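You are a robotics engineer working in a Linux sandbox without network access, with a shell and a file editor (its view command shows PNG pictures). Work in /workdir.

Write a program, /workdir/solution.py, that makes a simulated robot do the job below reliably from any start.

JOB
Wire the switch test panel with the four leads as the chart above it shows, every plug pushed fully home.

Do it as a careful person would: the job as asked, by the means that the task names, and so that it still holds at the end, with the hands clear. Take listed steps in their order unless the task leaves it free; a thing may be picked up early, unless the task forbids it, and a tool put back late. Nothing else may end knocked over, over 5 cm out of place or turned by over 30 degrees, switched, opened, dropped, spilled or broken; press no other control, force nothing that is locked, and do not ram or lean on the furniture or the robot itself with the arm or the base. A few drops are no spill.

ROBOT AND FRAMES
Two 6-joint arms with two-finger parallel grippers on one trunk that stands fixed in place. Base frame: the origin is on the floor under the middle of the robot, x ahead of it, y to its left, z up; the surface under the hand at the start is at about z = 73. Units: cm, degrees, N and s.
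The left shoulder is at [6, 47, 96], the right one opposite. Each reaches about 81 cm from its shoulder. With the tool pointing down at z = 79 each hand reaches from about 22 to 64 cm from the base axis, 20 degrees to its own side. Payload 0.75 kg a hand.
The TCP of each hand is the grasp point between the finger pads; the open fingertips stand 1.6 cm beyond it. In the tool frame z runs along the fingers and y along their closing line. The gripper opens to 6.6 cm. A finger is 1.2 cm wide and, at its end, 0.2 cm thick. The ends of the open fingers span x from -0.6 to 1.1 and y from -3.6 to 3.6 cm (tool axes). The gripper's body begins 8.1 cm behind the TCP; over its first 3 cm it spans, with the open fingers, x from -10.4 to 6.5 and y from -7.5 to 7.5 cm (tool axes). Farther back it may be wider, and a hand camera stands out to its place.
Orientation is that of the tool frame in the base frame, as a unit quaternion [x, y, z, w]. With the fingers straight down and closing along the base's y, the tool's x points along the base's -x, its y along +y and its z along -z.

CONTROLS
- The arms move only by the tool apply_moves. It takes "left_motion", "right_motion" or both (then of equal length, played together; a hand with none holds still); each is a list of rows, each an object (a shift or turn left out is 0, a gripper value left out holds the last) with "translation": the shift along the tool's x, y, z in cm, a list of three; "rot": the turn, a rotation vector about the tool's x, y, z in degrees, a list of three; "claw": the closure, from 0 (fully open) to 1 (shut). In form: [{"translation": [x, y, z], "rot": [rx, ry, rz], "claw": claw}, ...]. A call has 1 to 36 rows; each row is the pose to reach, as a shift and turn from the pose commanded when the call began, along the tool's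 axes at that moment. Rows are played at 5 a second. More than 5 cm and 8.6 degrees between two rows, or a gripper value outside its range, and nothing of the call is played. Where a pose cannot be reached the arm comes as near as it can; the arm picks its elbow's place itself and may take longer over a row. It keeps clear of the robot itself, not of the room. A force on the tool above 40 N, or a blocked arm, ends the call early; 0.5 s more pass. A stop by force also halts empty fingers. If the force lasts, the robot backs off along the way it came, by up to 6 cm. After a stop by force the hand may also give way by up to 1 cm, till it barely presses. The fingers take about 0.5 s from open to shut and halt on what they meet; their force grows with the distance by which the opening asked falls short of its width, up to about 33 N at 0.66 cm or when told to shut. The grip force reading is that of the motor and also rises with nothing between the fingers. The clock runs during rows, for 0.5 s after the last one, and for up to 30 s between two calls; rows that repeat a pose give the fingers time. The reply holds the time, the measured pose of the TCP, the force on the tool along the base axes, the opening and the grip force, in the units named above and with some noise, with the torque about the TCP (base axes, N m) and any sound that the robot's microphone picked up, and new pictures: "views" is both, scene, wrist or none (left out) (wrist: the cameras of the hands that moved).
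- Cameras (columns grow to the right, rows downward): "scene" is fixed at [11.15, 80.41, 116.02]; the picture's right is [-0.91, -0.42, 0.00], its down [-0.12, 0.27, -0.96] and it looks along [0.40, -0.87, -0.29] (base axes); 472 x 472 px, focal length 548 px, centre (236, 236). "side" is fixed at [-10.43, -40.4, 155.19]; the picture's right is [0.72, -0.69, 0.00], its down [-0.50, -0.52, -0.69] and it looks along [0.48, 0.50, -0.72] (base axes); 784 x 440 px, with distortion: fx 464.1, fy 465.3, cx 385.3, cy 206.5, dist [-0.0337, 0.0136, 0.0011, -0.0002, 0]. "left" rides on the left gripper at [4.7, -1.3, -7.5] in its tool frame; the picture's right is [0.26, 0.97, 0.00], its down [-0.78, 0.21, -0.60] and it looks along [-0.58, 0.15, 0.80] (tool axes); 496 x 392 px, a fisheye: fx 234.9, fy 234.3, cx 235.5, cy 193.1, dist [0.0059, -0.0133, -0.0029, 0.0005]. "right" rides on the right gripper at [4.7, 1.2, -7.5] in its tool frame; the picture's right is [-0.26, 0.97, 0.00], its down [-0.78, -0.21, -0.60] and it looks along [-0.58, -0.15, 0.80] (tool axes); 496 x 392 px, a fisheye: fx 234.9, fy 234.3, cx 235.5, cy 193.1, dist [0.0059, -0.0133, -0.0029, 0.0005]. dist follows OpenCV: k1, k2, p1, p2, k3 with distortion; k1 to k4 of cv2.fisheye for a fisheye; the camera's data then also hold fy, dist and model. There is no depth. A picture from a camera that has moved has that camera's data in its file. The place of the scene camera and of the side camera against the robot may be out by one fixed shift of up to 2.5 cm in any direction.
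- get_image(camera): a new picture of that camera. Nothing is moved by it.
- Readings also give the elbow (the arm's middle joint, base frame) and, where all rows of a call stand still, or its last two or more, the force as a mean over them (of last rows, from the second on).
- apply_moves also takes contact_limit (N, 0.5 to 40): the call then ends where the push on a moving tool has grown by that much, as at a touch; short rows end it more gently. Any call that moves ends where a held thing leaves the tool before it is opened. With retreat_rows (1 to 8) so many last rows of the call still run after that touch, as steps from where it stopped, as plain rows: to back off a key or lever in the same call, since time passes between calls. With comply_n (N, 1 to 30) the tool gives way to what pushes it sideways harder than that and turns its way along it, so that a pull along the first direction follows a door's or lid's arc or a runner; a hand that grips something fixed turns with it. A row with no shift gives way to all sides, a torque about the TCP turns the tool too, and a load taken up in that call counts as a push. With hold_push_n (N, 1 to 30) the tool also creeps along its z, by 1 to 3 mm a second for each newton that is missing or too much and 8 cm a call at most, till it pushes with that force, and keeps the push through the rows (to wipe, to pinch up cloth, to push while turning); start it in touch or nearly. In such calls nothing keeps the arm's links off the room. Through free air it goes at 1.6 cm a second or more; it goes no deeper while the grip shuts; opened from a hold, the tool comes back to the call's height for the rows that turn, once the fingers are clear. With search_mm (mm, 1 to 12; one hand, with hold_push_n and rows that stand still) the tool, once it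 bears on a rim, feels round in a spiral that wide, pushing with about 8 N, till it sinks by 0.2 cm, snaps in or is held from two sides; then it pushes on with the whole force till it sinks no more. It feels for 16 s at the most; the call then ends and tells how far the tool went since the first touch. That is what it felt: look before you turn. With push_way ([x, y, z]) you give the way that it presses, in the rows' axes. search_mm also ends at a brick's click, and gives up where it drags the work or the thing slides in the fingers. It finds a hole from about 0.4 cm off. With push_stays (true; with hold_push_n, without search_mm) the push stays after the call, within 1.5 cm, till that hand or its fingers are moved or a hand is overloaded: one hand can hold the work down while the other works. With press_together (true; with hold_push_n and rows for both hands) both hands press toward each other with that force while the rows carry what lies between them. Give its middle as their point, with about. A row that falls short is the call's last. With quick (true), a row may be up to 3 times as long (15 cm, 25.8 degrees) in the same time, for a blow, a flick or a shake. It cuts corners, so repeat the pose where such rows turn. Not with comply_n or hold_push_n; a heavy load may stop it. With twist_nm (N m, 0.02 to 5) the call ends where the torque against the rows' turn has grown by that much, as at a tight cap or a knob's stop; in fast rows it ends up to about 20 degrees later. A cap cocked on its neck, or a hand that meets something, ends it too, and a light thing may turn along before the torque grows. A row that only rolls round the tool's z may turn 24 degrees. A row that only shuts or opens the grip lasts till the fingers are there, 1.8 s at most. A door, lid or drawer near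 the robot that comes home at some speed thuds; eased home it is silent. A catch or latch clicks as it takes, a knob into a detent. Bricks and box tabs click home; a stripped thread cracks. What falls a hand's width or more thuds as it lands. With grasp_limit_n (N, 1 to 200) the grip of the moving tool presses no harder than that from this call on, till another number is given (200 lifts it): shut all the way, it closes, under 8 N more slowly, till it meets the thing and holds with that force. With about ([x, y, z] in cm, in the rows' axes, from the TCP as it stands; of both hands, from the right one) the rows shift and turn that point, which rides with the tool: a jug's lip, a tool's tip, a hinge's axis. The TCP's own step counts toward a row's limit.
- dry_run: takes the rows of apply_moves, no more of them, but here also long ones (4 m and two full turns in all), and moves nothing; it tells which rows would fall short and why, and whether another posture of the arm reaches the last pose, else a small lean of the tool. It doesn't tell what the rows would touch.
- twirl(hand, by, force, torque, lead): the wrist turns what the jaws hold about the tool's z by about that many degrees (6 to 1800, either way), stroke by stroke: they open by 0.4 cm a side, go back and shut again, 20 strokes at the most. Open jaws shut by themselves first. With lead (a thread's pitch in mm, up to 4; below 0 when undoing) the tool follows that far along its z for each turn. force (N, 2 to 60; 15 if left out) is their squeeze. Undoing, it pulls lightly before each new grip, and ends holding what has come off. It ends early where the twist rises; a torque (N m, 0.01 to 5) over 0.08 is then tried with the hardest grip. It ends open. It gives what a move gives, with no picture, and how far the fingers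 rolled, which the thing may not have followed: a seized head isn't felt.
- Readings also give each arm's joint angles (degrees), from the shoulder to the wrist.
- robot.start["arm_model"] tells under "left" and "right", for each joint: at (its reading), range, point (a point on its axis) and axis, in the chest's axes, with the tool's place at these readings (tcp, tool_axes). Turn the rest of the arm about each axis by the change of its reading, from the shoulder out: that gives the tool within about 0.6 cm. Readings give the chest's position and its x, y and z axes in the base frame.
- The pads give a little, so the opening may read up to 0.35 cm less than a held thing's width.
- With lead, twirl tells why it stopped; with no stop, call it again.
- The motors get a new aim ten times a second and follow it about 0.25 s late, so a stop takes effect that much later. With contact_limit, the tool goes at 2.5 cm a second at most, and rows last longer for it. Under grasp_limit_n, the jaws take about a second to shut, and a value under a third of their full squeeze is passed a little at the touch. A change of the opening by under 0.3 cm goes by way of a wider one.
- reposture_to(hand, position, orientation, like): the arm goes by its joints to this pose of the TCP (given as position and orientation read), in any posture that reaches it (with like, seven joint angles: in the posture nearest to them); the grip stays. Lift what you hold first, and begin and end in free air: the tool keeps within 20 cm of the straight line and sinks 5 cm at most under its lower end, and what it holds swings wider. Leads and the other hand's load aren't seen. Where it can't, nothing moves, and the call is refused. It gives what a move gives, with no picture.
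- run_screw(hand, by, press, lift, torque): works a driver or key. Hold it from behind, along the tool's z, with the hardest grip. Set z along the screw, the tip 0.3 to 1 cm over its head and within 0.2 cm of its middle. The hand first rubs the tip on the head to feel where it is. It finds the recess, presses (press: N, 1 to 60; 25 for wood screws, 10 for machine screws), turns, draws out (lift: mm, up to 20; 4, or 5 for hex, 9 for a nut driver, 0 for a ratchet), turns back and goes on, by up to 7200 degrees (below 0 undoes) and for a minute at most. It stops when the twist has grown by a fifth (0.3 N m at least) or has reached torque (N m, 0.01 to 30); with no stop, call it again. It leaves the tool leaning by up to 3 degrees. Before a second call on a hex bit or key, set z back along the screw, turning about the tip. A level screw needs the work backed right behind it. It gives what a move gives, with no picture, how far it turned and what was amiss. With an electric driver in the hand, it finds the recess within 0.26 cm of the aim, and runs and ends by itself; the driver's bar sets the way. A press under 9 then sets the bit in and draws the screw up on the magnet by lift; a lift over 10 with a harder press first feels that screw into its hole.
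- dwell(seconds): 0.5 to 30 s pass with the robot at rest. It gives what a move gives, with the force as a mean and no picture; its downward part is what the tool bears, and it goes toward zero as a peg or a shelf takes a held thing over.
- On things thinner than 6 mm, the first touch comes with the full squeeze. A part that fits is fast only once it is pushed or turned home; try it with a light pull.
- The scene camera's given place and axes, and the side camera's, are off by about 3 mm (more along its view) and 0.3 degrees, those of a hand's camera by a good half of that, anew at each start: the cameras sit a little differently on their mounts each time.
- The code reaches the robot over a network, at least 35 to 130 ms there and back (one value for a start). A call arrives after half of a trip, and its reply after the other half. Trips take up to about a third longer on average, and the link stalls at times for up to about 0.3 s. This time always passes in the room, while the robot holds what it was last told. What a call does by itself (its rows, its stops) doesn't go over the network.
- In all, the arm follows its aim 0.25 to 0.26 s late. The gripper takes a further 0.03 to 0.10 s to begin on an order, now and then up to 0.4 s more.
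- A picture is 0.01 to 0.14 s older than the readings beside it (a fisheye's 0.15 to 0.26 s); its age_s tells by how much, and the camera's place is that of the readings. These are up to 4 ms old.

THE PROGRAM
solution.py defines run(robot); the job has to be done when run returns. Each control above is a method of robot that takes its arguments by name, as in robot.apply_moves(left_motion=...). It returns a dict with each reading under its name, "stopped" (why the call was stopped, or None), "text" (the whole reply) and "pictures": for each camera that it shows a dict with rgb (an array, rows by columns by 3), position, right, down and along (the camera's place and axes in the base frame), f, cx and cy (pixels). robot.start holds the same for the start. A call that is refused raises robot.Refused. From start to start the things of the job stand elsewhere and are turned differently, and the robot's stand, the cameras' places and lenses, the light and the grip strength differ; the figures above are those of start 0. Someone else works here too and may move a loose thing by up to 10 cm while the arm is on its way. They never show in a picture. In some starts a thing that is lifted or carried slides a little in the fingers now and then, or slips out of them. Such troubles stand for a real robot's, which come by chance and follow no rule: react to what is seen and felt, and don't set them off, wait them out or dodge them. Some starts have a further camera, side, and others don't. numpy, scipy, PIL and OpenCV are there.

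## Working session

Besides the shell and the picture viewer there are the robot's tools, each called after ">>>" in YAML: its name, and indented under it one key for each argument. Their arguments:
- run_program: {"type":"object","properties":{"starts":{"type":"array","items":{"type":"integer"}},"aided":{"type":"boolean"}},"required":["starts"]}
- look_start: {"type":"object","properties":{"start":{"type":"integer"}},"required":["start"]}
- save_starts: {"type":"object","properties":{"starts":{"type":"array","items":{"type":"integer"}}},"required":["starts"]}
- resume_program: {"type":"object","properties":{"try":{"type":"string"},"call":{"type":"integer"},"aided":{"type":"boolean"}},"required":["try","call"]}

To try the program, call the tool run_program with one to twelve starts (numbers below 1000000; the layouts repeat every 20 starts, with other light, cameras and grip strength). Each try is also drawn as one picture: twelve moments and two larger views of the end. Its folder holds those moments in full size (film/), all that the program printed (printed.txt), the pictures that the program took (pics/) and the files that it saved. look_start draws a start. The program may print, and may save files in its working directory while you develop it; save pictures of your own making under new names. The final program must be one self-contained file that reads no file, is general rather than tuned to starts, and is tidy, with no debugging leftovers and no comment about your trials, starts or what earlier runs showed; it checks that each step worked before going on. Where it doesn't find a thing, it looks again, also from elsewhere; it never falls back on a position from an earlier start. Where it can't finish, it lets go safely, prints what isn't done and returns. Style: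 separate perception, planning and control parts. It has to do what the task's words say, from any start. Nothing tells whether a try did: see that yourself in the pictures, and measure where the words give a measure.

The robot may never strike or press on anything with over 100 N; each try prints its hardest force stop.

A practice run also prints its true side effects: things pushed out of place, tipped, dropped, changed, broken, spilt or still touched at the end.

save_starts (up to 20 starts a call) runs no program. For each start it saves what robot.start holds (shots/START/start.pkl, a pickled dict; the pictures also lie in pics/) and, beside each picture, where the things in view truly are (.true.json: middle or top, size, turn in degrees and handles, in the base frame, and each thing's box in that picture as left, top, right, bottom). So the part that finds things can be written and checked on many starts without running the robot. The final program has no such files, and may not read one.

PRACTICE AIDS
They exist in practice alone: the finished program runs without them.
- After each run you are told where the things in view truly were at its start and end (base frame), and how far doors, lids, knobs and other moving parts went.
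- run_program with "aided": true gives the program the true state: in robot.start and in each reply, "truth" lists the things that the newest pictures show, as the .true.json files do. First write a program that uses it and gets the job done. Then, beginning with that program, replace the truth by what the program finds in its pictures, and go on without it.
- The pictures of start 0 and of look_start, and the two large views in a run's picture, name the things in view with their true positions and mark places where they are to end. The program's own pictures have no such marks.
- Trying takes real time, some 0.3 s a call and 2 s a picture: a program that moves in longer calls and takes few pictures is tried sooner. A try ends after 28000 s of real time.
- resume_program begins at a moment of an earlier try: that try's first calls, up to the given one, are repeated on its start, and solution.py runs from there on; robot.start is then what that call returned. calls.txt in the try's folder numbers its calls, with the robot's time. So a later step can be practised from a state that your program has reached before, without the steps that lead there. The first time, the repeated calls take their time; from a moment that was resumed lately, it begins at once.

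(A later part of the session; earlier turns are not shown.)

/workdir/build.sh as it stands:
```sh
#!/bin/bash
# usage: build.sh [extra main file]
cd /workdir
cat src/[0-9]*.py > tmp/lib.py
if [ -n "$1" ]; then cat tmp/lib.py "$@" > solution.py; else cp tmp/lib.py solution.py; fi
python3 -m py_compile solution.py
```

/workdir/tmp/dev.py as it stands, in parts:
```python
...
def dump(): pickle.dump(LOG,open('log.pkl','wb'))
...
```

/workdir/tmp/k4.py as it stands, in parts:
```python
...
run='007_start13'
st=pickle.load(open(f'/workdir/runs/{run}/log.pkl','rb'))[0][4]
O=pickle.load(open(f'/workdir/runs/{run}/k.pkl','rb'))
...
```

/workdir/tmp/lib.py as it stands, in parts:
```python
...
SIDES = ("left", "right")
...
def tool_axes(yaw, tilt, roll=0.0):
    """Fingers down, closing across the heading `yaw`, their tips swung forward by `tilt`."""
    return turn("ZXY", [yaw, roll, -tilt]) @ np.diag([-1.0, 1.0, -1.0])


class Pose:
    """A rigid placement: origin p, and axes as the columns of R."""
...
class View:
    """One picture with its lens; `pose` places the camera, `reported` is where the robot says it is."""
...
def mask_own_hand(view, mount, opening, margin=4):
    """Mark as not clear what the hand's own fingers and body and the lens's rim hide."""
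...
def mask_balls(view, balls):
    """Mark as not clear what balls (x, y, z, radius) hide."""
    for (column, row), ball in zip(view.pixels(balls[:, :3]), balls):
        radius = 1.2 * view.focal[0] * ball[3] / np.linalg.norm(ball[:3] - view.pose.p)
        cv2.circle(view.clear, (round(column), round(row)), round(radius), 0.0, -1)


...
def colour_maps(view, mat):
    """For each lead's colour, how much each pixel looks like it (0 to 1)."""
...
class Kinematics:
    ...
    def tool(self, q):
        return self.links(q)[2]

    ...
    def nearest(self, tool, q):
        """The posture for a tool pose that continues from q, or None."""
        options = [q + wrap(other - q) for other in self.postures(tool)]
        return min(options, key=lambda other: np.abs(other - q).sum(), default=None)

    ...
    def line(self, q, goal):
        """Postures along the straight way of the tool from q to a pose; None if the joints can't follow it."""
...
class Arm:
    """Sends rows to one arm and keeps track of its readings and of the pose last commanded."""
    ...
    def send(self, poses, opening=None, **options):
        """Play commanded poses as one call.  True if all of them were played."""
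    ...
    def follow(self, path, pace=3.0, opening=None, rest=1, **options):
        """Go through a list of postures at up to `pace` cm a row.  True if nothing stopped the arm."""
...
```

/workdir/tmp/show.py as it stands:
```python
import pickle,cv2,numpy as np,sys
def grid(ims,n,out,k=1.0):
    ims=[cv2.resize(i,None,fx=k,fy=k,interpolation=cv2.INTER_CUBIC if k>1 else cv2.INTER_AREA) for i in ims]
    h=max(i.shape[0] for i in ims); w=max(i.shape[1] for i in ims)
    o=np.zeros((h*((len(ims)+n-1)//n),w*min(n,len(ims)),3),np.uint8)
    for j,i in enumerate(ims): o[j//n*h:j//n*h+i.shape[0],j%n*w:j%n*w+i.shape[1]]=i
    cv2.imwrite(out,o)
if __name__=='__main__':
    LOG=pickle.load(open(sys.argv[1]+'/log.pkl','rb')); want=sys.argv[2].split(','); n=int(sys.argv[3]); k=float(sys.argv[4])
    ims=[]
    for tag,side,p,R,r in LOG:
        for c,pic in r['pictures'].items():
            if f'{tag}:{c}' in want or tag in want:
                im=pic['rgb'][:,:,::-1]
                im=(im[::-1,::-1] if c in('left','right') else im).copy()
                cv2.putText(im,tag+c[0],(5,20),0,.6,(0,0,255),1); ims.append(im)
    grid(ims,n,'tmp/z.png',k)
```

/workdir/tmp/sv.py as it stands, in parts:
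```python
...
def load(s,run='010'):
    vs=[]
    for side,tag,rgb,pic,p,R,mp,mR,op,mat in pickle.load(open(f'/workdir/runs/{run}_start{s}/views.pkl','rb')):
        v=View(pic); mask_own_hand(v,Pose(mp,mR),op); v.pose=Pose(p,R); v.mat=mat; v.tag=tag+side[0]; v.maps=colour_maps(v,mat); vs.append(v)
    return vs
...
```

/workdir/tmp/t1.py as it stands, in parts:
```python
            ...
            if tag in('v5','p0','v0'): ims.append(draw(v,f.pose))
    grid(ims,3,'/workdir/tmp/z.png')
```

```bash
cd /workdir; grep -v "   plug \[" runs/011_start24/notes.txt | cut -c1-220 | head -150
```

```text
[8] SCENE t=30 [] red:(-14.7,-3.8,17|0.95) (-12.7,-10.3,17|0.95) yellow:(-14.1,19.7,5|0.97) (-14.7,26.5,6|0.96) blue:(-13.0,-14.4,7|0.97) (-12.1,-21.2,8|0.93) black:(-9.3,7.6,-15|0.89) (-11.1,1.0,-16|0.86)
[8] MOVE t=31 yellow [-14.11  19.71] 5 left tilt 40  open 3.2 -> (array([-8., 30.]), 0)
[13]    poor fix take 0 13 8
[14]    inhand [ 0.1   0.01  0.01  0.03  0.59 -0.27] 0.6 tip [-13.04  19.82   5.98] fit-tip [0.1  0.02 0.  ] true-mid [-0.27 -0.03 -0.25] (7, 92)
[14]   took 1.17 [-0.04  0.   -0.01 -0.06  0.22  0.  ]
[15]    inhand [ 0.1   0.01  0.01  0.03  0.56 -0.28] 0.6 tip [-5.14 30.1   5.25] fit-tip [ 0.1   0.01 -0.  ] true-mid [-0.16 -0.09  0.11] (1, 91)
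[24] SCENE t=102 [] red:(-12.8,-10.4,16|0.94) (-14.7,-3.8,17|0.94) yellow:(-12.2,26.7,-67|0.87) (-8.1,29.7,-1|0.85) blue:(-13.0,-14.5,7|0.96) (-12.1,-21.2,8|0.90) black:(-9.2,7.6,-15|0.87) (-11.1,1.0,-17|0.85)
[24] MOVE t=103 yellow [-12.24  26.7 ] -67 left tilt 33  open 3.2 -> (array([-20.5,  20. ]), -60)
[30]    inhand [ 0.21  0.01  0.02  0.27  0.03 -0.37] 0.82 tip [-11.87  25.43   6.05] fit-tip [ 0.1  -0.19  0.02] true-mid [-0.   -0.05  0.04] (-65, 90)
[30]   took 1.21 [-0.23  0.   -0.16 -0.11  0.35  0.  ]
[31]    inhand [ 0.22  0.01  0.12  0.36 -1.26 -0.29] 0.8 tip [-18.66  17.28   5.99] fit-tip [ 0.11 -0.19  0.15] true-mid [ 0.05  0.08 -0.08] (-61, 91)
[40] SCENE t=169 [] red:(-14.7,-3.8,17|0.95) (-12.8,-10.3,17|0.95) yellow:(-15.6,29.1,3|0.95) (-20.6,20.4,-62|0.95) blue:(-13.0,-14.5,7|0.96) (-12.1,-21.2,7|0.90) black:(-9.2,7.6,-15|0.87) (-11.1,1.0,-16|0.86)
[40] MOVE t=170 red [-14.73  -3.82] 17 left tilt 33  open 3.2 -> 0
[46]    inhand [ 0.08  0.03  0.    0.14 -0.63 -0.47] 0.65 tip [-13.36  -3.11   5.17] fit-tip [0.07 0.04 0.02] true-mid [-0.17 -0.17  0.01] (17, 90)
[46]   took 1.18 [-0.14  0.    0.06  0.13  0.26 -0.  ]
[47]    inhand [ 0.05  0.02  0.05  0.12 -1.55 -0.24] 0.79 tip [-3.21 24.59  7.5 ] fit-tip [0.05 0.02 0.09] true-mid [-0.19  0.01  0.02] (0, 91)
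[48]    poor fix in 0 14 8
[48]    inhand [ 0.07  0.02  0.04  0.16 -1.35 -0.27] 0.87 tip [-1.54 24.99  4.9 ] fit-tip [0.07 0.02 0.07] true-mid [-0.16 -0.09  0.1 ] (0, 91)
[49]    poor fix in 0 16 9
[49]    inhand [ 0.07  0.02  0.05  0.18 -1.48 -0.41] 0.81 tip [-0.68 25.07  4.84] fit-tip [0.07 0.01 0.08] true-mid [-0.22 -0.05  0.04] (0, 90)
[67]    ! ['heard: snap']
[68]   push (np.True_, np.float64(-0.12996157398778707)) roll 0.0 [0.16 0.01 0.05] q [ 29.  32. 107. 125. -20. -98.]
[70]   seated 0.17 0.97 [([-1.4, 25.0, 5.0], 0, 89)]
[76] SCENE t=281 [0] red:(-14.0,-0.0,-85|0.82) yellow:(-15.6,29.1,3|0.95) (-20.6,20.4,-62|0.95) blue:(-13.0,-14.4,7|0.96) (-12.1,-21.2,7|0.89) black:(-9.2,7.6,-15|0.86) (-11.1,1.0,-20|0.71)
[76] MOVE t=282 red [-14.01  -0.04] -85 right tilt -40 rev open 1.9 -> (array([-18. ,   2.5]), -60)
[78]    poor fix take 0 11 5
[79]    poor fix take 0 11 7
[80]    poor fix take 0 9 5
[81]    poor fix take 0 10 6
[82]    poor fix take 0 23 13
[82]    inhand [-0.14  0.03  0.16  0.29  2.54  0.41] 0.53 tip [-13.79  -5.34   5.12] fit-tip [0.02 0.15 0.09] true-mid [-0.03 -0.13  0.2 ] (-84, 86)
[82]   took 1.34 [ 0.04 -0.    0.08 -0.41 -0.16 -0.  ]
[83]    inhand [-0.14  0.03  0.16  0.29  2.91  0.41] 0.55 tip [-16.37  -0.29   5.44] fit-tip [-0.04  0.14  0.09] true-mid [ 0.09 -0.03  0.29] (-61, 86)
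[92] SCENE t=355 [0] red:(-17.5,2.9,-92|0.89) yellow:(-20.6,20.4,-61|0.95) (-15.6,29.1,3|0.95) blue:(-13.0,-14.4,7|0.96) (-12.1,-21.2,8|0.93) black:(-9.2,7.6,-16|0.87) (-10.6,1.0,-21|0.86)
[92] MOVE t=355 red [-17.52   2.85] -92 left tilt 40  open 3.2 -> 1
[94]    poor fix take 1 9 8
[95]    poor fix take 0 3 1
[96]    poor fix take 0 2 -1
[97]    poor fix take 0 9 3
[98]    inhand [ 0.16  0.02  0.3   0.15  0.55 -0.47] 0.93 tip [-17.56   1.63   5.49] fit-tip [ 0.   -0.16  0.29] true-mid [0.04 0.28 0.4 ] (-93, 89)
[98]   took 1.17 [-0.12  0.   -0.1  -0.57  0.33  0.  ]
[99]    inhand [ 0.16  0.03  0.29  0.18  0.64 -0.65] 0.91 tip [-3.34 16.04  6.94] fit-tip [0.16 0.09 0.27] true-mid [-0.16  0.07  0.35] (0, 89)
[100]    inhand [ 0.14  0.03  0.31  0.17  0.31 -0.67] 0.83 tip [-1.52 15.61  4.83] fit-tip [0.14 0.09 0.29] true-mid [-0.18  0.1   0.34] (0, 89)
[101]    inhand [ 0.14  0.03  0.32  0.17  0.2  -0.64] 0.76 tip [-0.69 15.52  4.89] fit-tip [0.14 0.09 0.3 ] true-mid [-0.21  0.07  0.4 ] (0, 89)
[111]   push (False, np.float64(1.1182848886927506)) roll -15.0 [-1.19 -0.13 -0.17] q [ 38.  35. 106. -95.  13. 135.]
[112]    inhand [ 0.16  0.03  0.3   0.18  0.2  -0.56] 0.81 tip [-1.44 15.61  5.02] fit-tip [0.16 0.09 0.29] true-mid [-0.16  0.08  0.39] (0, 90)
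[113]    inhand [ 0.15  0.03  0.32  0.18 -0.11 -0.56] 0.77 tip [-0.74 15.58  4.84] fit-tip [0.15 0.09 0.31] true-mid [-0.16  0.1   0.46] (0, 89)
[124]   push (False, np.float64(1.1675876342618268)) roll -15.0 [-1.22 -0.18 -0.2 ] q [ 38.  35. 106. -94.  13. 135.]
[125]    inhand [ 0.16  0.03  0.31  0.19  0.02 -0.53] 0.78 tip [-1.38 15.47  5.29] fit-tip [0.16 0.09 0.3 ] true-mid [-0.22  0.13  0.4 ] (0, 90)
[126]    inhand [ 0.15  0.03  0.32  0.17 -0.15 -0.45] 0.88 tip [-0.58 15.62  5.19] fit-tip [0.15 0.1  0.31] true-mid [-0.22  0.08  0.4 ] (0, 90)
[135]   push (False, np.float64(1.1692451081650028)) roll -15.0 [-1.19  0.08 -0.07] q [ 37.  34. 106. -92.  13. 133.]
[136]    inhand [ 0.15  0.03  0.32  0.18 -0.08 -0.56] 0.8 tip [-1.58 15.35  4.76] fit-tip [0.15 0.1  0.31] true-mid [-0.22  0.05  0.44] (0, 90)
[137]    inhand [ 0.15  0.03  0.32  0.18 -0.08 -0.5 ] 0.78 tip [-0.69 15.5   4.7 ] fit-tip [0.15 0.1  0.31] true-mid [-0.21  0.11  0.4 ] (0, 90)
[161]    ! ['heard: snap']
[162]   push (np.True_, np.float64(-0.13206135289180043)) roll -15.0 [0.15 0.02 0.01] q [ 37.  36. 103. -90.  13. 130.]
[164]   seated 0.17 0.97 [([-1.4, 25.0, 5.0], 0, 90), ([-1.4, 15.5, 5.0], 0, 90)]
[170] SCENE t=537 [0, 1] yellow:(-15.6,29.1,3|0.95) (-20.6,20.4,-62|0.95) blue:(-13.0,-14.5,7|0.96) (-12.1,-21.2,7|0.89) black:(-9.2,7.6,-16|0.88) (-11.4,0.9,-23|0.84)
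[170] MOVE t=538 blue [-12.98 -14.47] 7 right tilt 40  open 3.2 -> (array([-10.5, -10. ]), 0)
[176]    inhand [ 0.09  0.01  0.02 -0.17  1.46  0.44] 0.96 tip [-12.04 -14.6    5.6 ] fit-tip [ 0.08  0.03 -0.02] true-mid [-0.08 -0.08 -0.02] (6, 90)
[176]   took 1.17 [ 0.04  0.    0.11 -0.04  0.11  0.  ]
[177]    inhand [ 0.09  0.    0.01 -0.17  1.75  0.43] 0.97 tip [-7.5  -9.98  5.36] fit-tip [ 0.09  0.01 -0.03] true-mid [-0.1  -0.02  0.02] (0, 90)
[186] SCENE t=597 [0, 1] yellow:(-15.6,29.1,3|0.95) (-20.6,20.4,-62|0.95) blue:(-10.5,-10.1,0|0.94) (-11.9,-21.0,-14|0.90) black:(-9.3,7.6,-16|0.88) (-11.5,0.9,-24|0.84)
[186] MOVE t=599 blue [-11.95 -21.05] -14 right tilt 40  open 3.2 -> (array([-10.5, -30. ]), -40)
[192]    inhand [ 0.06  0.   -0.03 -0.13  1.92  0.42] 0.97 tip [-11.01 -21.36   6.13] fit-tip [ 0.06 -0.   -0.08] true-mid [-0.07 -0.01 -0.05] (-14, 90)
[192]   took 1.16 [-0.02  0.    0.08 -0.23  0.04  0.  ]
[193]    poor fix lay 0 19 10
[193]    inhand [ 0.12  0.   -0.08 -0.17  2.42  0.56] 0.83 tip [ -8.11 -31.81   5.72] fit-tip [ 0.1  -0.07 -0.14] true-mid [-0.13 -0.08 -0.03] (-39, 90)
[202] SCENE t=658 [0, 1] yellow:(-15.6,29.1,3|0.96) (-20.6,20.4,-62|0.95) blue:(-10.2,-10.4,26|0.95) (-10.7,-30.0,-38|0.91) black:(-9.3,7.6,-16|0.88) (-11.5,0.9,-24|0.84)
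[202] MOVE t=659 black [-11.49   0.92] -24 left tilt 40  open 3.2 -> (array([-18. ,  -7.5]), -20)
[208]    inhand [ 0.2   0.01  0.33  0.02  0.44 -0.15] 0.89 tip [-10.32   0.79   5.14] fit-tip [ 0.19 -0.08  0.31] true-mid [-0.11 -0.01  0.02] (-23, 89)
[208]   took 1.17 [-0.26  0.   -0.41 -0.66  0.59  0.  ]
[209]    inhand [ 0.22  0.01  0.31  0.14  0.61 -0.26] 0.78 tip [-15.05  -8.43   5.36] fit-tip [ 0.21 -0.08  0.29] true-mid [-0.33 -0.24  0.23] (-20, 90)
[218] SCENE t=720 [0, 1] yellow:(-15.6,29.1,3|0.95) (-20.6,20.5,-62|0.95) blue:(-10.2,-10.4,26|0.94) (-10.7,-30.0,-38|0.91) black:(-9.4,7.1,5|0.91) (-18.1,-8.0,-46|0.90)
[218] MOVE t=720 black [-18.14  -8.  ] -46 right tilt 40  open 3.2 -> 6
[223]    poor fix take 0 17 10
[224]    inhand [ 0.12 -0.01 -0.06 -0.17  1.19  0.59] 0.84 tip [-16.77  -8.51   6.08] fit-tip [ 0.08 -0.08 -0.09] true-mid [-0.2   0.08 -0.32] (-44, 91)
[224]   took 1.19 [ 0.11  0.   -0.28 -1.   -0.27 -0.  ]
[225]    inhand [ 0.01 -0.01 -0.02  0.03  0.28  0.39] 0.91 tip [ -3.45 -15.18   6.86] fit-tip [ 0.01 -0.   -0.02] true-mid [-0.05 -0.05 -0.  ] (1, 89)
[226]    inhand [-0.05  0.    0.01  0.06 -0.49  0.12] 0.79 tip [ -1.66 -15.55   4.63] fit-tip [-0.05  0.01  0.02] true-mid [-0.04 -0.03  0.06] (2, 90)
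[227]    inhand [ 0.02 -0.01 -0.01  0.03  0.17  0.26] 0.72 tip [ -0.54 -15.57   4.97] fit-tip [ 0.02 -0.01 -0.02] true-mid [-0.06 -0.03  0.03] (2, 90)
[244]    ! ['heard: snap']
[245]   push (np.True_, np.float64(-0.027578094717899404)) roll -15.0 [ 0.02  0.08 -0.  ] q [ 48.  48.  78. -53.  49.  81.]
[247]   seated 0.1 0.91 [([-1.5, -15.5, 5.0], 0, 89)]
[253] SCENE t=806 [0, 1, 6] yellow:(-15.6,29.1,3|0.95) (-20.6,20.4,-62|0.94) blue:(-10.2,-10.4,26|0.94) (-10.7,-30.0,-38|0.92) black:(-9.8,4.9,64|0.90)
[253] MOVE t=806 black [-9.78  4.92] 64 right tilt 40  open 3.2 -> 7
[259]    inhand [ 0.05 -0.02  0.16 -0.1  -0.81  0.24] 0.94 tip [-9.11  5.65  5.55] fit-tip [0.04 0.04 0.18] true-mid [-0.01 -0.22  0.12] (61, 90)
[259]   took 1.17 [-0.05  0.   -0.03 -0.15  0.12  0.  ]
[259] SETBACK the right arm has no safe way
[260]    inhand [ 0.07 -0.03  0.15 -0.17 -0.84  0.34] 0.96 tip [-9.14  5.56  5.65] fit-tip [0.06 0.05 0.17] true-mid [ 0.02 -0.22  0.14] (60, 90)
[269] SCENE t=865 [0, 1, 6] yellow:(-20.6,20.4,-62|0.95) (-15.6,29.1,3|0.95) blue:(-10.2,-10.4,26|0.95) (-10.7,-30.0,-38|0.92) black:(-10.6,2.6,65|0.87)
[269] MOVE t=865 black [-10.64   2.55] 65 right tilt 40  open 3.2 -> 7
[275]    inhand [ 0.03 -0.03  0.09 -0.09 -1.27  0.36] 0.9 tip [-10.35   3.58   5.74] fit-tip [0.03 0.02 0.12] true-mid [-0.03 -0.21  0.03] (61, 90)
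[275]   took 1.16 [-0.09  0.    0.    0.31 -0.03  0.  ]
[275] SETBACK the right arm has no safe way
[276]    inhand [ 0.02 -0.03  0.09 -0.13 -1.25  0.23] 0.84 tip [-10.33   3.57   5.71] fit-tip [0.03 0.   0.12] true-mid [ 0.05 -0.3  -0.01] (61, 90)
[285] SCENE t=927 [0, 1, 6] yellow:(-15.6,29.1,3|0.95) (-20.6,20.4,-62|0.94) blue:(-10.3,-10.4,26|0.94) (-10.7,-30.0,-38|0.91) black:(-11.5,0.5,66|0.89)
[285] MOVE t=928 black [-11.49   0.48] 66 right tilt 40  open 3.2 -> 7
[291]    inhand [-0.02 -0.04  0.1  -0.15 -2.1   0.46] 0.75 tip [-11.33   1.35   5.8 ] fit-tip [ 0.01 -0.03  0.15] true-mid [-0.07 -0.33 -0.03] (60, 89)
[291]   took 1.21 [-0.02  0.   -0.02 -1.1  -0.09 -0.  ]
[292]    inhand [-0.09 -0.03  0.03  0.   -0.8   0.64] 0.87 tip [ -3.09 -26.9    6.33] fit-tip [-0.09 -0.04  0.03] true-mid [-0.31 -0.11  0.02] (-2, 89)
[293]    inhand [-0.06 -0.04  0.   -0.03 -0.72  0.65] 0.81 tip [ -1.92 -24.79   4.9 ] fit-tip [-0.06 -0.03 -0.  ] true-mid [-0.28 -0.06  0.  ] (2, 91)
[294]    inhand [-0.06 -0.04 -0.   -0.23 -0.6   0.7 ] 0.74 tip [ -0.72 -25.15   4.69] fit-tip [-0.06 -0.03 -0.01] true-mid [-0.28 -0.04  0.01] (1, 90)
[316]    ! ['heard: snap']
[317]   push (np.True_, np.float64(-0.18680333339541066)) roll 40.0 [0.2  0.04 0.04] q [ 20.  36. 116. -28. -28.  72.]
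[319]   seated 0.34 0.81 [([-1.5, -25.0, 5.0], 0, 90), ([-1.5, -15.5, 5.0], 0, 90)]
[325] SCENE t=1033 [0, 1, 6, 7] yellow:(-15.6,29.1,3|0.95) (-20.6,20.4,-62|0.94) blue:(-10.2,-10.4,26|0.94) (-10.7,-30.0,-38|0.89)
[325] MOVE t=1033 yellow [-20.61  20.44] -62 left tilt 40  open 3.2 -> 4
[331]    inhand [ 0.1   0.01  0.14  0.09  0.38 -0.25] 0.95 tip [-20.43  19.4    5.81] fit-tip [ 0.05 -0.09  0.13] true-mid [-0.04  0.14  0.04] (-62, 90)
[331]   took 1.18 [-0.02  0.    0.05  0.17 -0.11  0.  ]
[332]    inhand [ 0.08  0.    0.15  0.1  -0.3  -0.3 ] 0.89 tip [-3.2  -3.47  6.21] fit-tip [0.08 0.03 0.15] true-mid [ 0.   -0.05  0.08] (-1, 91)
[333]    inhand [ 0.09 -0.    0.18  0.27 -0.99 -0.46] 0.8 tip [-1.53 -4.73  4.8 ] fit-tip [0.09 0.04 0.2 ] true-mid [0.03 0.03 0.18] (-1, 91)
[334]    inhand [ 0.08  0.01  0.17  0.14 -0.72 -0.27] 0.84 tip [-0.85 -4.28  4.52] fit-tip [0.08 0.05 0.18] true-mid [0.05 0.01 0.13] (0, 90)
[344]   push (False, np.float64(1.3839997369372932)) roll -15.0 [-1.52 -0.02 -0.07] q [ 54.  57.  59. -42.  35.  91.]
[345]    inhand [ 0.09  0.01  0.17  0.07 -0.39 -0.13] 0.94 tip [-1.93 -3.95  3.45] fit-tip [0.09 0.05 0.17] true-mid [ 0.03 -0.02  0.09] (0, 90)
[346]    inhand [ 0.08  0.01  0.17  0.12 -0.78 -0.22] 0.9 tip [-0.97 -4.22  4.5 ] fit-tip [0.08 0.05 0.18] true-mid [-0.03  0.04  0.17] (0, 91)
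[355]   push (False, np.float64(1.3275286685000118)) roll -15.0 [-1.4  -0.46  0.9 ] q [ 55.  56.  59. -43.  35.  92.]
[356]    inhand [ 0.08  0.01  0.21  0.31 -2.54 -0.26] 0.85 tip [-1.52 -4.26  5.12] fit-tip [0.07 0.07 0.27] true-mid [ 0.02 -0.02  0.19] (0, 93)
[357]    inhand [ 0.06  0.01  0.24  0.23 -2.71 -0.08] 0.86 tip [-0.64 -4.24  5.36] fit-tip [0.06 0.09 0.29] true-mid [0.04 0.07 0.13] (0, 93)
[366]   push (False, np.float64(1.343441607867823)) roll -15.0 [-1.39 -0.09 -0.07] q [ 54.  57.  59. -42.  35.  90.]
[367]    poor fix in 0 32 8
[367]    inhand [ 0.05  0.01  0.23  0.22 -2.6  -0.08] 0.88 tip [-1.71 -4.45  4.65] fit-tip [0.05 0.08 0.29] true-mid [0.01 0.06 0.14] (0, 93)
[368]    inhand [ 0.05  0.01  0.26  0.31 -3.19 -0.18] 0.71 tip [-0.63 -4.55  4.8 ] fit-tip [0.05 0.09 0.33] true-mid [0.03 0.05 0.2 ] (0, 93)
[386]    ! ['heard: snap']
[387]   push (np.True_, np.float64(0.05316713297821751)) roll -15.0 [-0.07  0.03  0.01] q [ 53.  59.  56. -41.  35.  89.]
[389]   seated 0.09 0.98 [([-1.4, -4.5, 4.9], 0, 92)]
[395] SCENE t=1178 [0, 1, 4, 6, 7] yellow:(-13.8,4.3,106|0.94) blue:(-10.7,-30.0,-38|0.90) (-10.2,-10.4,26|0.71)
[395] MOVE t=1180 blue [-10.18 -10.44] 26 right tilt 40  open 3.2 -> 3
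[398]    poor fix take 0 17 9
[400]    poor fix take 0 14 6
[401]    inhand [ 0.12 -0.01  0.08  0.07  4.34  0.22] 0.8 tip [-9.35 -9.95  5.4 ] fit-tip [ 0.1   0.05 -0.03] true-mid [-0.14 -0.1   0.16] (25, 86)
[401]   took 1.19 [ 0.07  0.    0.1  -0.42 -0.23 -0.  ]
[402]    inhand [ 0.19  0.03  0.04 -0.02  4.82  0.12] 0.93 tip [-3.04  3.41  6.49] fit-tip [ 0.19  0.06 -0.06] true-mid [-0.16 -0.12  0.21] (-1, 87)
[403]    inhand [ 0.18  0.02  0.06 -0.02  4.34  0.22] 0.92 tip [-1.55  4.5   4.95] fit-tip [ 0.18  0.04 -0.03] true-mid [-0.15 -0.2   0.27] (-1, 87)
[404]    inhand [ 0.18  0.03  0.06  0.02  3.94 -0.01] 0.91 tip [-0.65  4.53  5.  ] fit-tip [ 0.17  0.04 -0.02] true-mid [-0.15 -0.14  0.29] (-1, 87)
[424] Traceback (most recent call last):
  File "solution.py", line 1680, in run
    try: JOB.append(Job(Spy(robot))); JOB[0].do()
                                      ~~~~~~~~~^^
  File "solution.py", line 1616, in do
    self.make(move)
    ~~~~~~~~~^^^^^^
  File "solution.py", line 1593, in make
    plug_in(hand, self.planner(), move.colour, move.socket)
    ~~~~~~~^^^^^^^^^^^^^^^^^^^^^^^^^^^^^^^^^^^^^^^^^^^^^^^^
  File "solution.py", line 1646, in g
    r=f(*a,**k)
  File "solution.py", line 1495, in plug_in
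    snapped, short = push(hand, at_socket(socket, roll, 0.0, rise, aside))
                     ~~~~^^^^^^^^^^^^^^^^^^^^^^^^^^^^^^^^^^^^^^^^^^^^^^^^^
  File "solution.py", line 1646, in g
```

View /workdir/runs/011_start24/film.png

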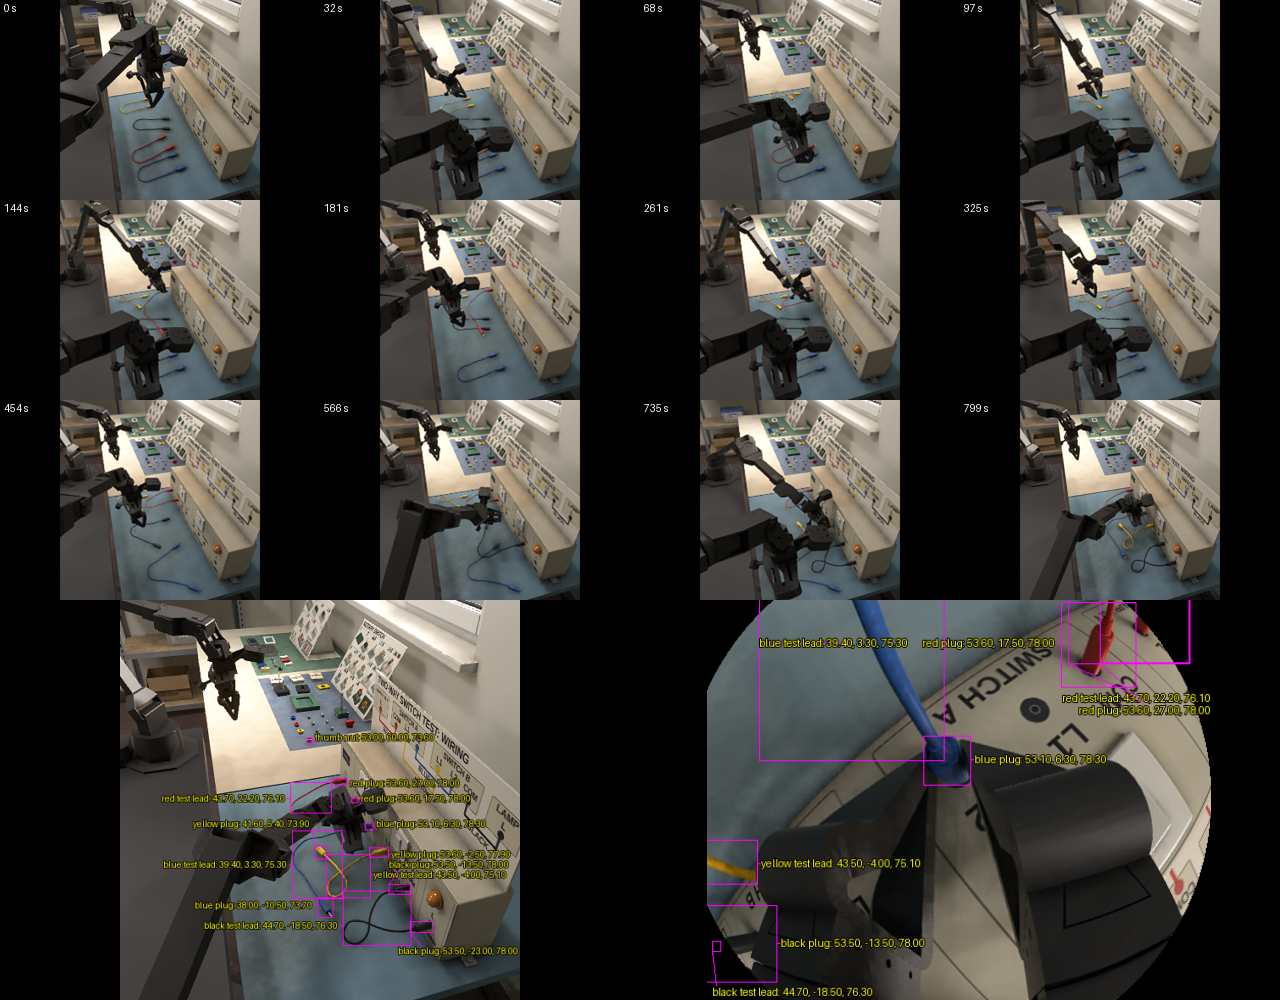

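```bash
cd /workdir; ls -l --time-style=full-iso runs/010_start2*/notes.txt runs/010_start2*/film.png | awk '{print $7,$9}'; head -5 runs/011_start24/calls.txt | cut -c1-200; python3 - <<'E'
import re
L=open('/workdir/runs/011_start24/calls.txt').read().split('\n')
print(len(L)); print('\n'.join(l[:90] for l in L[2:42]))
E
cat > tmp/sh.py <<'E'
import pickle,sys
from lib import *
from show import grid
def logof(run): return pickle.load(open(f'/workdir/runs/{run}/log.pkl','rb'))
def view(e):
    v=View(e['pic']); mask_own_hand(v,Pose(*e['mount']),e['w']); v.pose=Pose(*e['pose']); mask_balls(v,e['partner']+[0,0,0,.8]); v.maps=colour_maps(v,e['mat']); return v
if __name__=='__main__':
    L=logof(sys.argv[1]); ims=[]
    for n in map(int,sys.argv[2].split(',')):
        e=[e for e in L if e['n']<=n and 'pic' in e][-1]; im=e['pic']['rgb'][::-1,::-1,::-1].copy(); cv2.putText(im,'%d %s'%(e['n'],e['tag']),(5,20),0,.6,(0,0,255),1); ims.append(im)
    grid(ims,int(sys.argv[3]),'/workdir/tmp/z.png',float(sys.argv[4]))
E
cd tmp; python3 sh.py 011_start24 71,73,165,166,320,323,390,393 4 0.9
```

```text
00:00:00.000000000 runs/010_start20/film.png
18:39:04.810393130 runs/010_start20/notes.txt
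00:00:00.000000000 runs/010_start21/film.png
18:38:21.322393553 runs/010_start21/notes.txt
00:00:00.000000000 runs/010_start22/film.png
18:38:48.210393292 runs/010_start22/notes.txt
00:00:00.000000000 runs/010_start23/film.png
18:39:04.298393135 runs/010_start23/notes.txt
00:00:00.000000000 runs/010_start24/film.png
18:38:46.906393305 runs/010_start24/notes.txt
00:00:00.000000000 runs/010_start25/film.png
18:38:22.118393545 runs/010_start25/notes.txt
00:00:00.000000000 runs/010_start26/film.png
18:38:44.590393327 runs/010_start26/notes.txt
00:00:00.000000000 runs/010_start27/film.png
18:38:48.770393286 runs/010_start27/notes.txt
00:00:00.000000000 runs/010_start28/film.png
18:38:21.306393553 runs/010_start28/notes.txt
00:00:00.000000000 runs/010_start29/film.png
18:38:21.998393547 runs/010_start29/notes.txt
1 2.2 s apply_moves
2 5.3 s apply_moves
3 8.4 s apply_moves
4 11.2 s apply_moves
5 13.3 s apply_moves
425
3 8.4 s apply_moves
4 11.2 s apply_moves
5 13.3 s apply_moves
6 15.1 s apply_moves
7 17.8 s apply_moves
8 20.1 s apply_moves
9 32.1 s apply_moves
10 34.3 s apply_moves
11 35.9 s apply_moves
12 37.4 s apply_moves
13 39.0 s apply_moves
14 41.0 s apply_moves
15 43.7 s apply_moves
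16 45.7 s apply_moves
17 47.1 s apply_moves
18 48.9 s apply_moves
19 52.4 s apply_moves
20 55.1 s apply_moves
21 61.5 s apply_moves
22 64.8 s apply_moves
23 67.5 s apply_moves
24 69.7 s apply_moves
25 79.8 s apply_moves
26 81.7 s apply_moves
27 83.4 s apply_moves
28 84.9 s apply_moves
29 86.6 s apply_moves
30 88.8 s apply_moves
31 91.3 s apply_moves
32 93.3 s apply_moves
33 94.7 s apply_moves
34 96.7 s apply_moves
35 100.4 s apply_moves
36 103.1 s apply_moves
37 109.5 s apply_moves
38 112.8 s apply_moves
39 115.5 s apply_moves
40 117.7 s apply_moves
41 128.5 s apply_moves
42 130.7 s apply_moves
```

View /workdir/tmp/z.png

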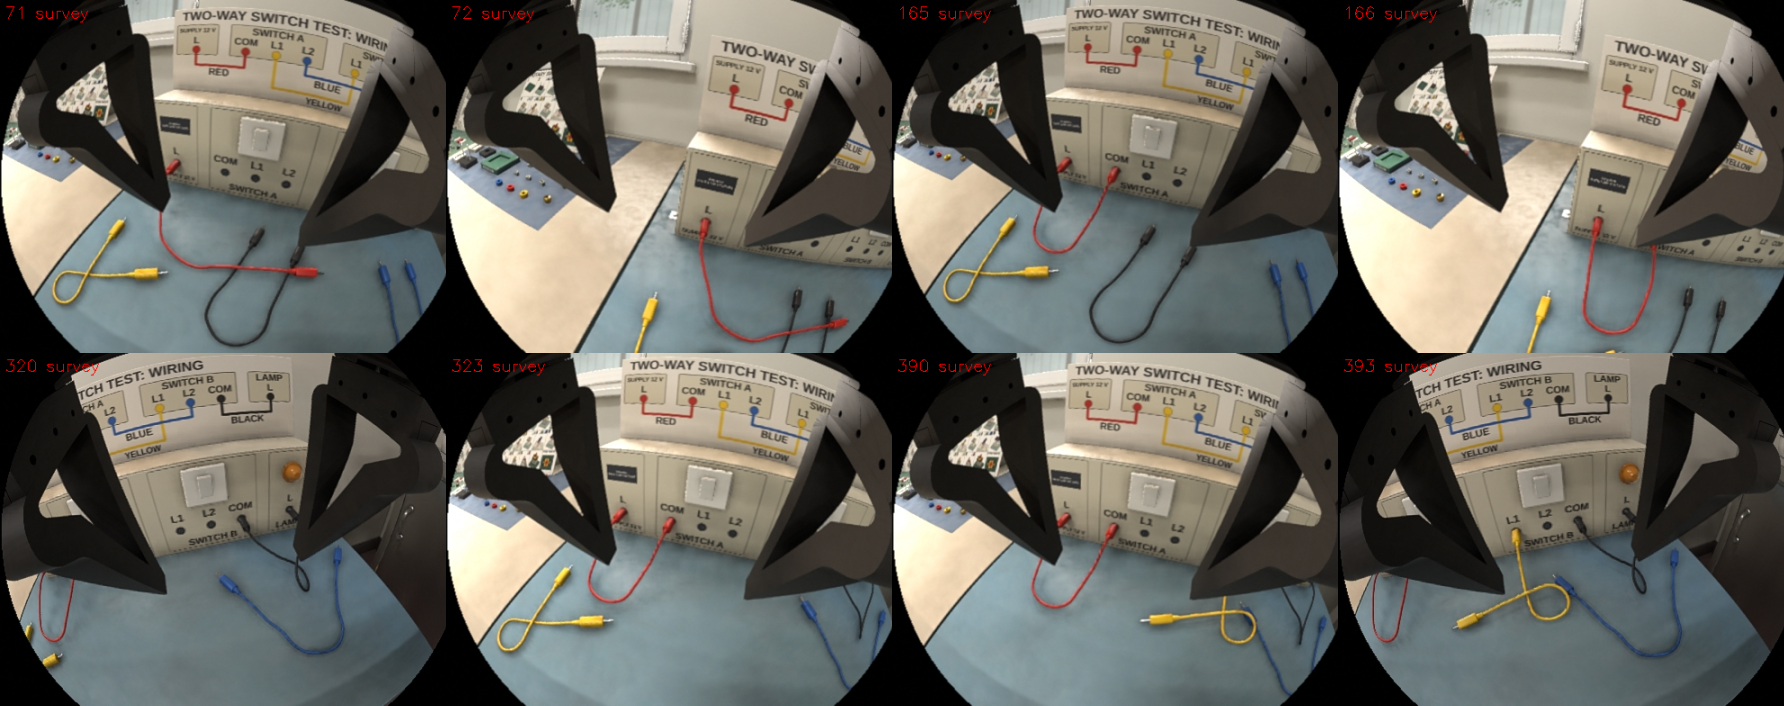

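```bash
cd /workdir; cat > tmp/e11.py <<'E'
def run(robot):
    import pickle
    out=[]
    arms={s:Arm(robot,s) for s in SIDES}
    def both(paths,**k):
        pass
    for s,sg in (('left',1),('right',-1)):
        a=arms[s]; K=a.kinematics
        def rec(tag): out.append((s,tag,a.q.copy(),K.nearest(a.command,a.q),a.force.copy(),a.reply['clock']))
        for x,y,z,yaw,tilt in ((32,20,92,0,10),(40,18,85,0,40),(42,-4,85,-10,42),(36,-12,84,-40,40),(27,8,85,0,35),(32,28,98,0,0)):
            p=K.line(a.q,Pose([x,sg*y,z],tool_axes(sg*yaw,tilt)))
            if p is None: print('skip',x,y); continue
            a.follow(p,rest=2); rec('far'); c=K.nearest(a.command,a.q)
            step=np.array([.15,.45,.3,.25,.25,.25])
            for d in [0,1,1,1,1,1,1,1,0,-1,-1,-1,-1,-1,-1,-1,-1,1,1,1,1,1,1,1]:
                c=c+d*step*[1,-1,1,1,1,1]; a.send([K.tool(c)]); rec(d)
    pickle.dump(out,open('hy.pkl','wb'))
E
./build.sh tmp/e11.py
```

```text
(no output)
```

>>> run_program:
  starts: [21,22,29]
  aided: true

```text
start 21: the program ran to its end; ended at 266 s after 300 calls; force stops 0; side effects: none; picture: runs/012_start21/film.png
truly, at the start (base frame, cm): red test lead middle [32.7, -20.2, 73.3]; red plug middle [42.1, -14.9, 73.6], turned -79.0 degrees; red plug middle [43.4, -21.6, 73.6], turned -79.0 degrees; yellow test lead middle [30.6, 11.1, 73.5]; yellow plug middle [38.1, 15.8, 73.7], turned 133.0 degrees; yellow plug middle [41.0, 10.7, 73.6], turned 80.0 degrees; blue test lead middle [35.0, -28.1, 73.3]; blue plug middle [45.6, -26.0, 73.6], turned -97.0 degrees; blue plug middle [44.8, -32.7, 73.6], turned -97.0 degrees; black test lead middle [34.1, -0.2, 73.3]; black plug middle [44.9, 0.6, 73.6], turned -104.0 degrees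; black plug middle [43.1, -6.0, 73.6], turned -104.0 degrees
truly, at the end (base frame, cm): red test lead middle [32.7, -20.2, 73.3]; red plug middle [42.1, -14.9, 73.6], turned -79.0 degrees; red plug middle [43.4, -21.6, 73.6], turned -79.0 degrees; yellow test lead middle [30.6, 11.1, 73.5]; yellow plug middle [38.1, 15.8, 73.7], turned 133.0 degrees; yellow plug middle [41.0, 10.7, 73.6], turned 80.0 degrees; blue test lead middle [35.0, -28.1, 73.3]; blue plug middle [45.6, -26.0, 73.6], turned -97.0 degrees; blue plug middle [44.8, -32.7, 73.6], turned -97.0 degrees; black test lead middle [34.1, -0.2, 73.3]; black plug middle [44.9, 0.6, 73.6], turned -104.0 degrees; black plug middle [43.1, -6.0, 73.6], turned -104.0 degrees

start 22: the program ran to its end; ended at 263 s after 300 calls; force stops 0; side effects: none; picture: runs/012_start22/film.png
truly, at the start (base frame, cm): red test lead middle [36.4, -10.6, 73.3]; red plug middle [45.6, -4.9, 73.6], turned -77.0 degrees; red plug middle [47.2, -11.6, 73.6], turned -77.0 degrees; yellow test lead middle [27.1, 26.8, 73.3]; yellow plug middle [37.8, 26.2, 73.6], turned -111.0 degrees; yellow plug middle [35.3, 19.9, 73.6], turned -111.0 degrees; blue test lead middle [30.6, -15.4, 73.4]; blue plug middle [40.8, -18.8, 73.7], turned -124.0 degrees; blue plug middle [37.0, -24.0, 73.6], turned -126.0 degrees; black test lead middle [34.6, 0.5, 73.3]; black plug middle [42.7, 7.5, 73.6], turned -67.0 degrees; black plug middle [45.3, 1.2, 73.6], turned -67.0 degrees
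truly, at the end (base frame, cm): red test lead middle [36.4, -10.6, 73.3]; red plug middle [45.6, -4.9, 73.6], turned -77.0 degrees; red plug middle [47.2, -11.6, 73.6], turned -77.0 degrees; yellow test lead middle [27.1, 26.8, 73.3]; yellow plug middle [37.8, 26.2, 73.6], turned -111.0 degrees; yellow plug middle [35.3, 19.9, 73.6], turned -111.0 degrees; blue test lead middle [30.6, -15.4, 73.4]; blue plug middle [40.8, -18.8, 73.7], turned -124.0 degrees; blue plug middle [37.0, -24.0, 73.6], turned -126.0 degrees; black test lead middle [34.6, 0.5, 73.3]; black plug middle [42.7, 7.5, 73.6], turned -67.0 degrees; black plug middle [45.3, 1.2, 73.6], turned -67.0 degrees

start 29: the program ran to its end; ended at 266 s after 300 calls; force stops 0; side effects: none; picture: runs/012_start29/film.png
truly, at the start (base frame, cm): red test lead middle [29.4, -6.2, 73.3]; red plug middle [37.0, 1.4, 73.6], turned -63.0 degrees; red plug middle [40.1, -4.7, 73.6], turned -63.0 degrees; yellow test lead middle [41.6, 18.5, 73.4]; yellow plug middle [50.5, 24.7, 73.6], turned -74.0 degrees; yellow plug middle [52.3, 18.2, 73.6], turned -73.0 degrees; blue test lead middle [40.7, -31.6, 73.2]; blue plug middle [47.4, -23.1, 73.6], turned -56.0 degrees; blue plug middle [51.2, -28.8, 73.6], turned -56.0 degrees; black test lead middle [34.2, 13.3, 73.3]; black plug middle [45.1, 12.9, 73.7], turned -111.0 degrees; black plug middle [42.5, 6.6, 73.6], turned -111.0 degrees
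truly, at the end (base frame, cm): red test lead middle [29.4, -6.2, 73.3]; red plug middle [37.0, 1.4, 73.6], turned -63.0 degrees; red plug middle [40.1, -4.7, 73.6], turned -63.0 degrees; yellow test lead middle [41.6, 18.5, 73.4]; yellow plug middle [50.5, 24.7, 73.6], turned -74.0 degrees; yellow plug middle [52.3, 18.2, 73.6], turned -73.0 degrees; blue test lead middle [40.7, -31.6, 73.2]; blue plug middle [47.4, -23.1, 73.6], turned -56.0 degrees; blue plug middle [51.2, -28.8, 73.6], turned -56.0 degrees; black test lead middle [34.2, 13.3, 73.3]; black plug middle [45.1, 12.9, 73.7], turned -111.0 degrees; black plug middle [42.5, 6.6, 73.6], turned -111.0 degrees
```

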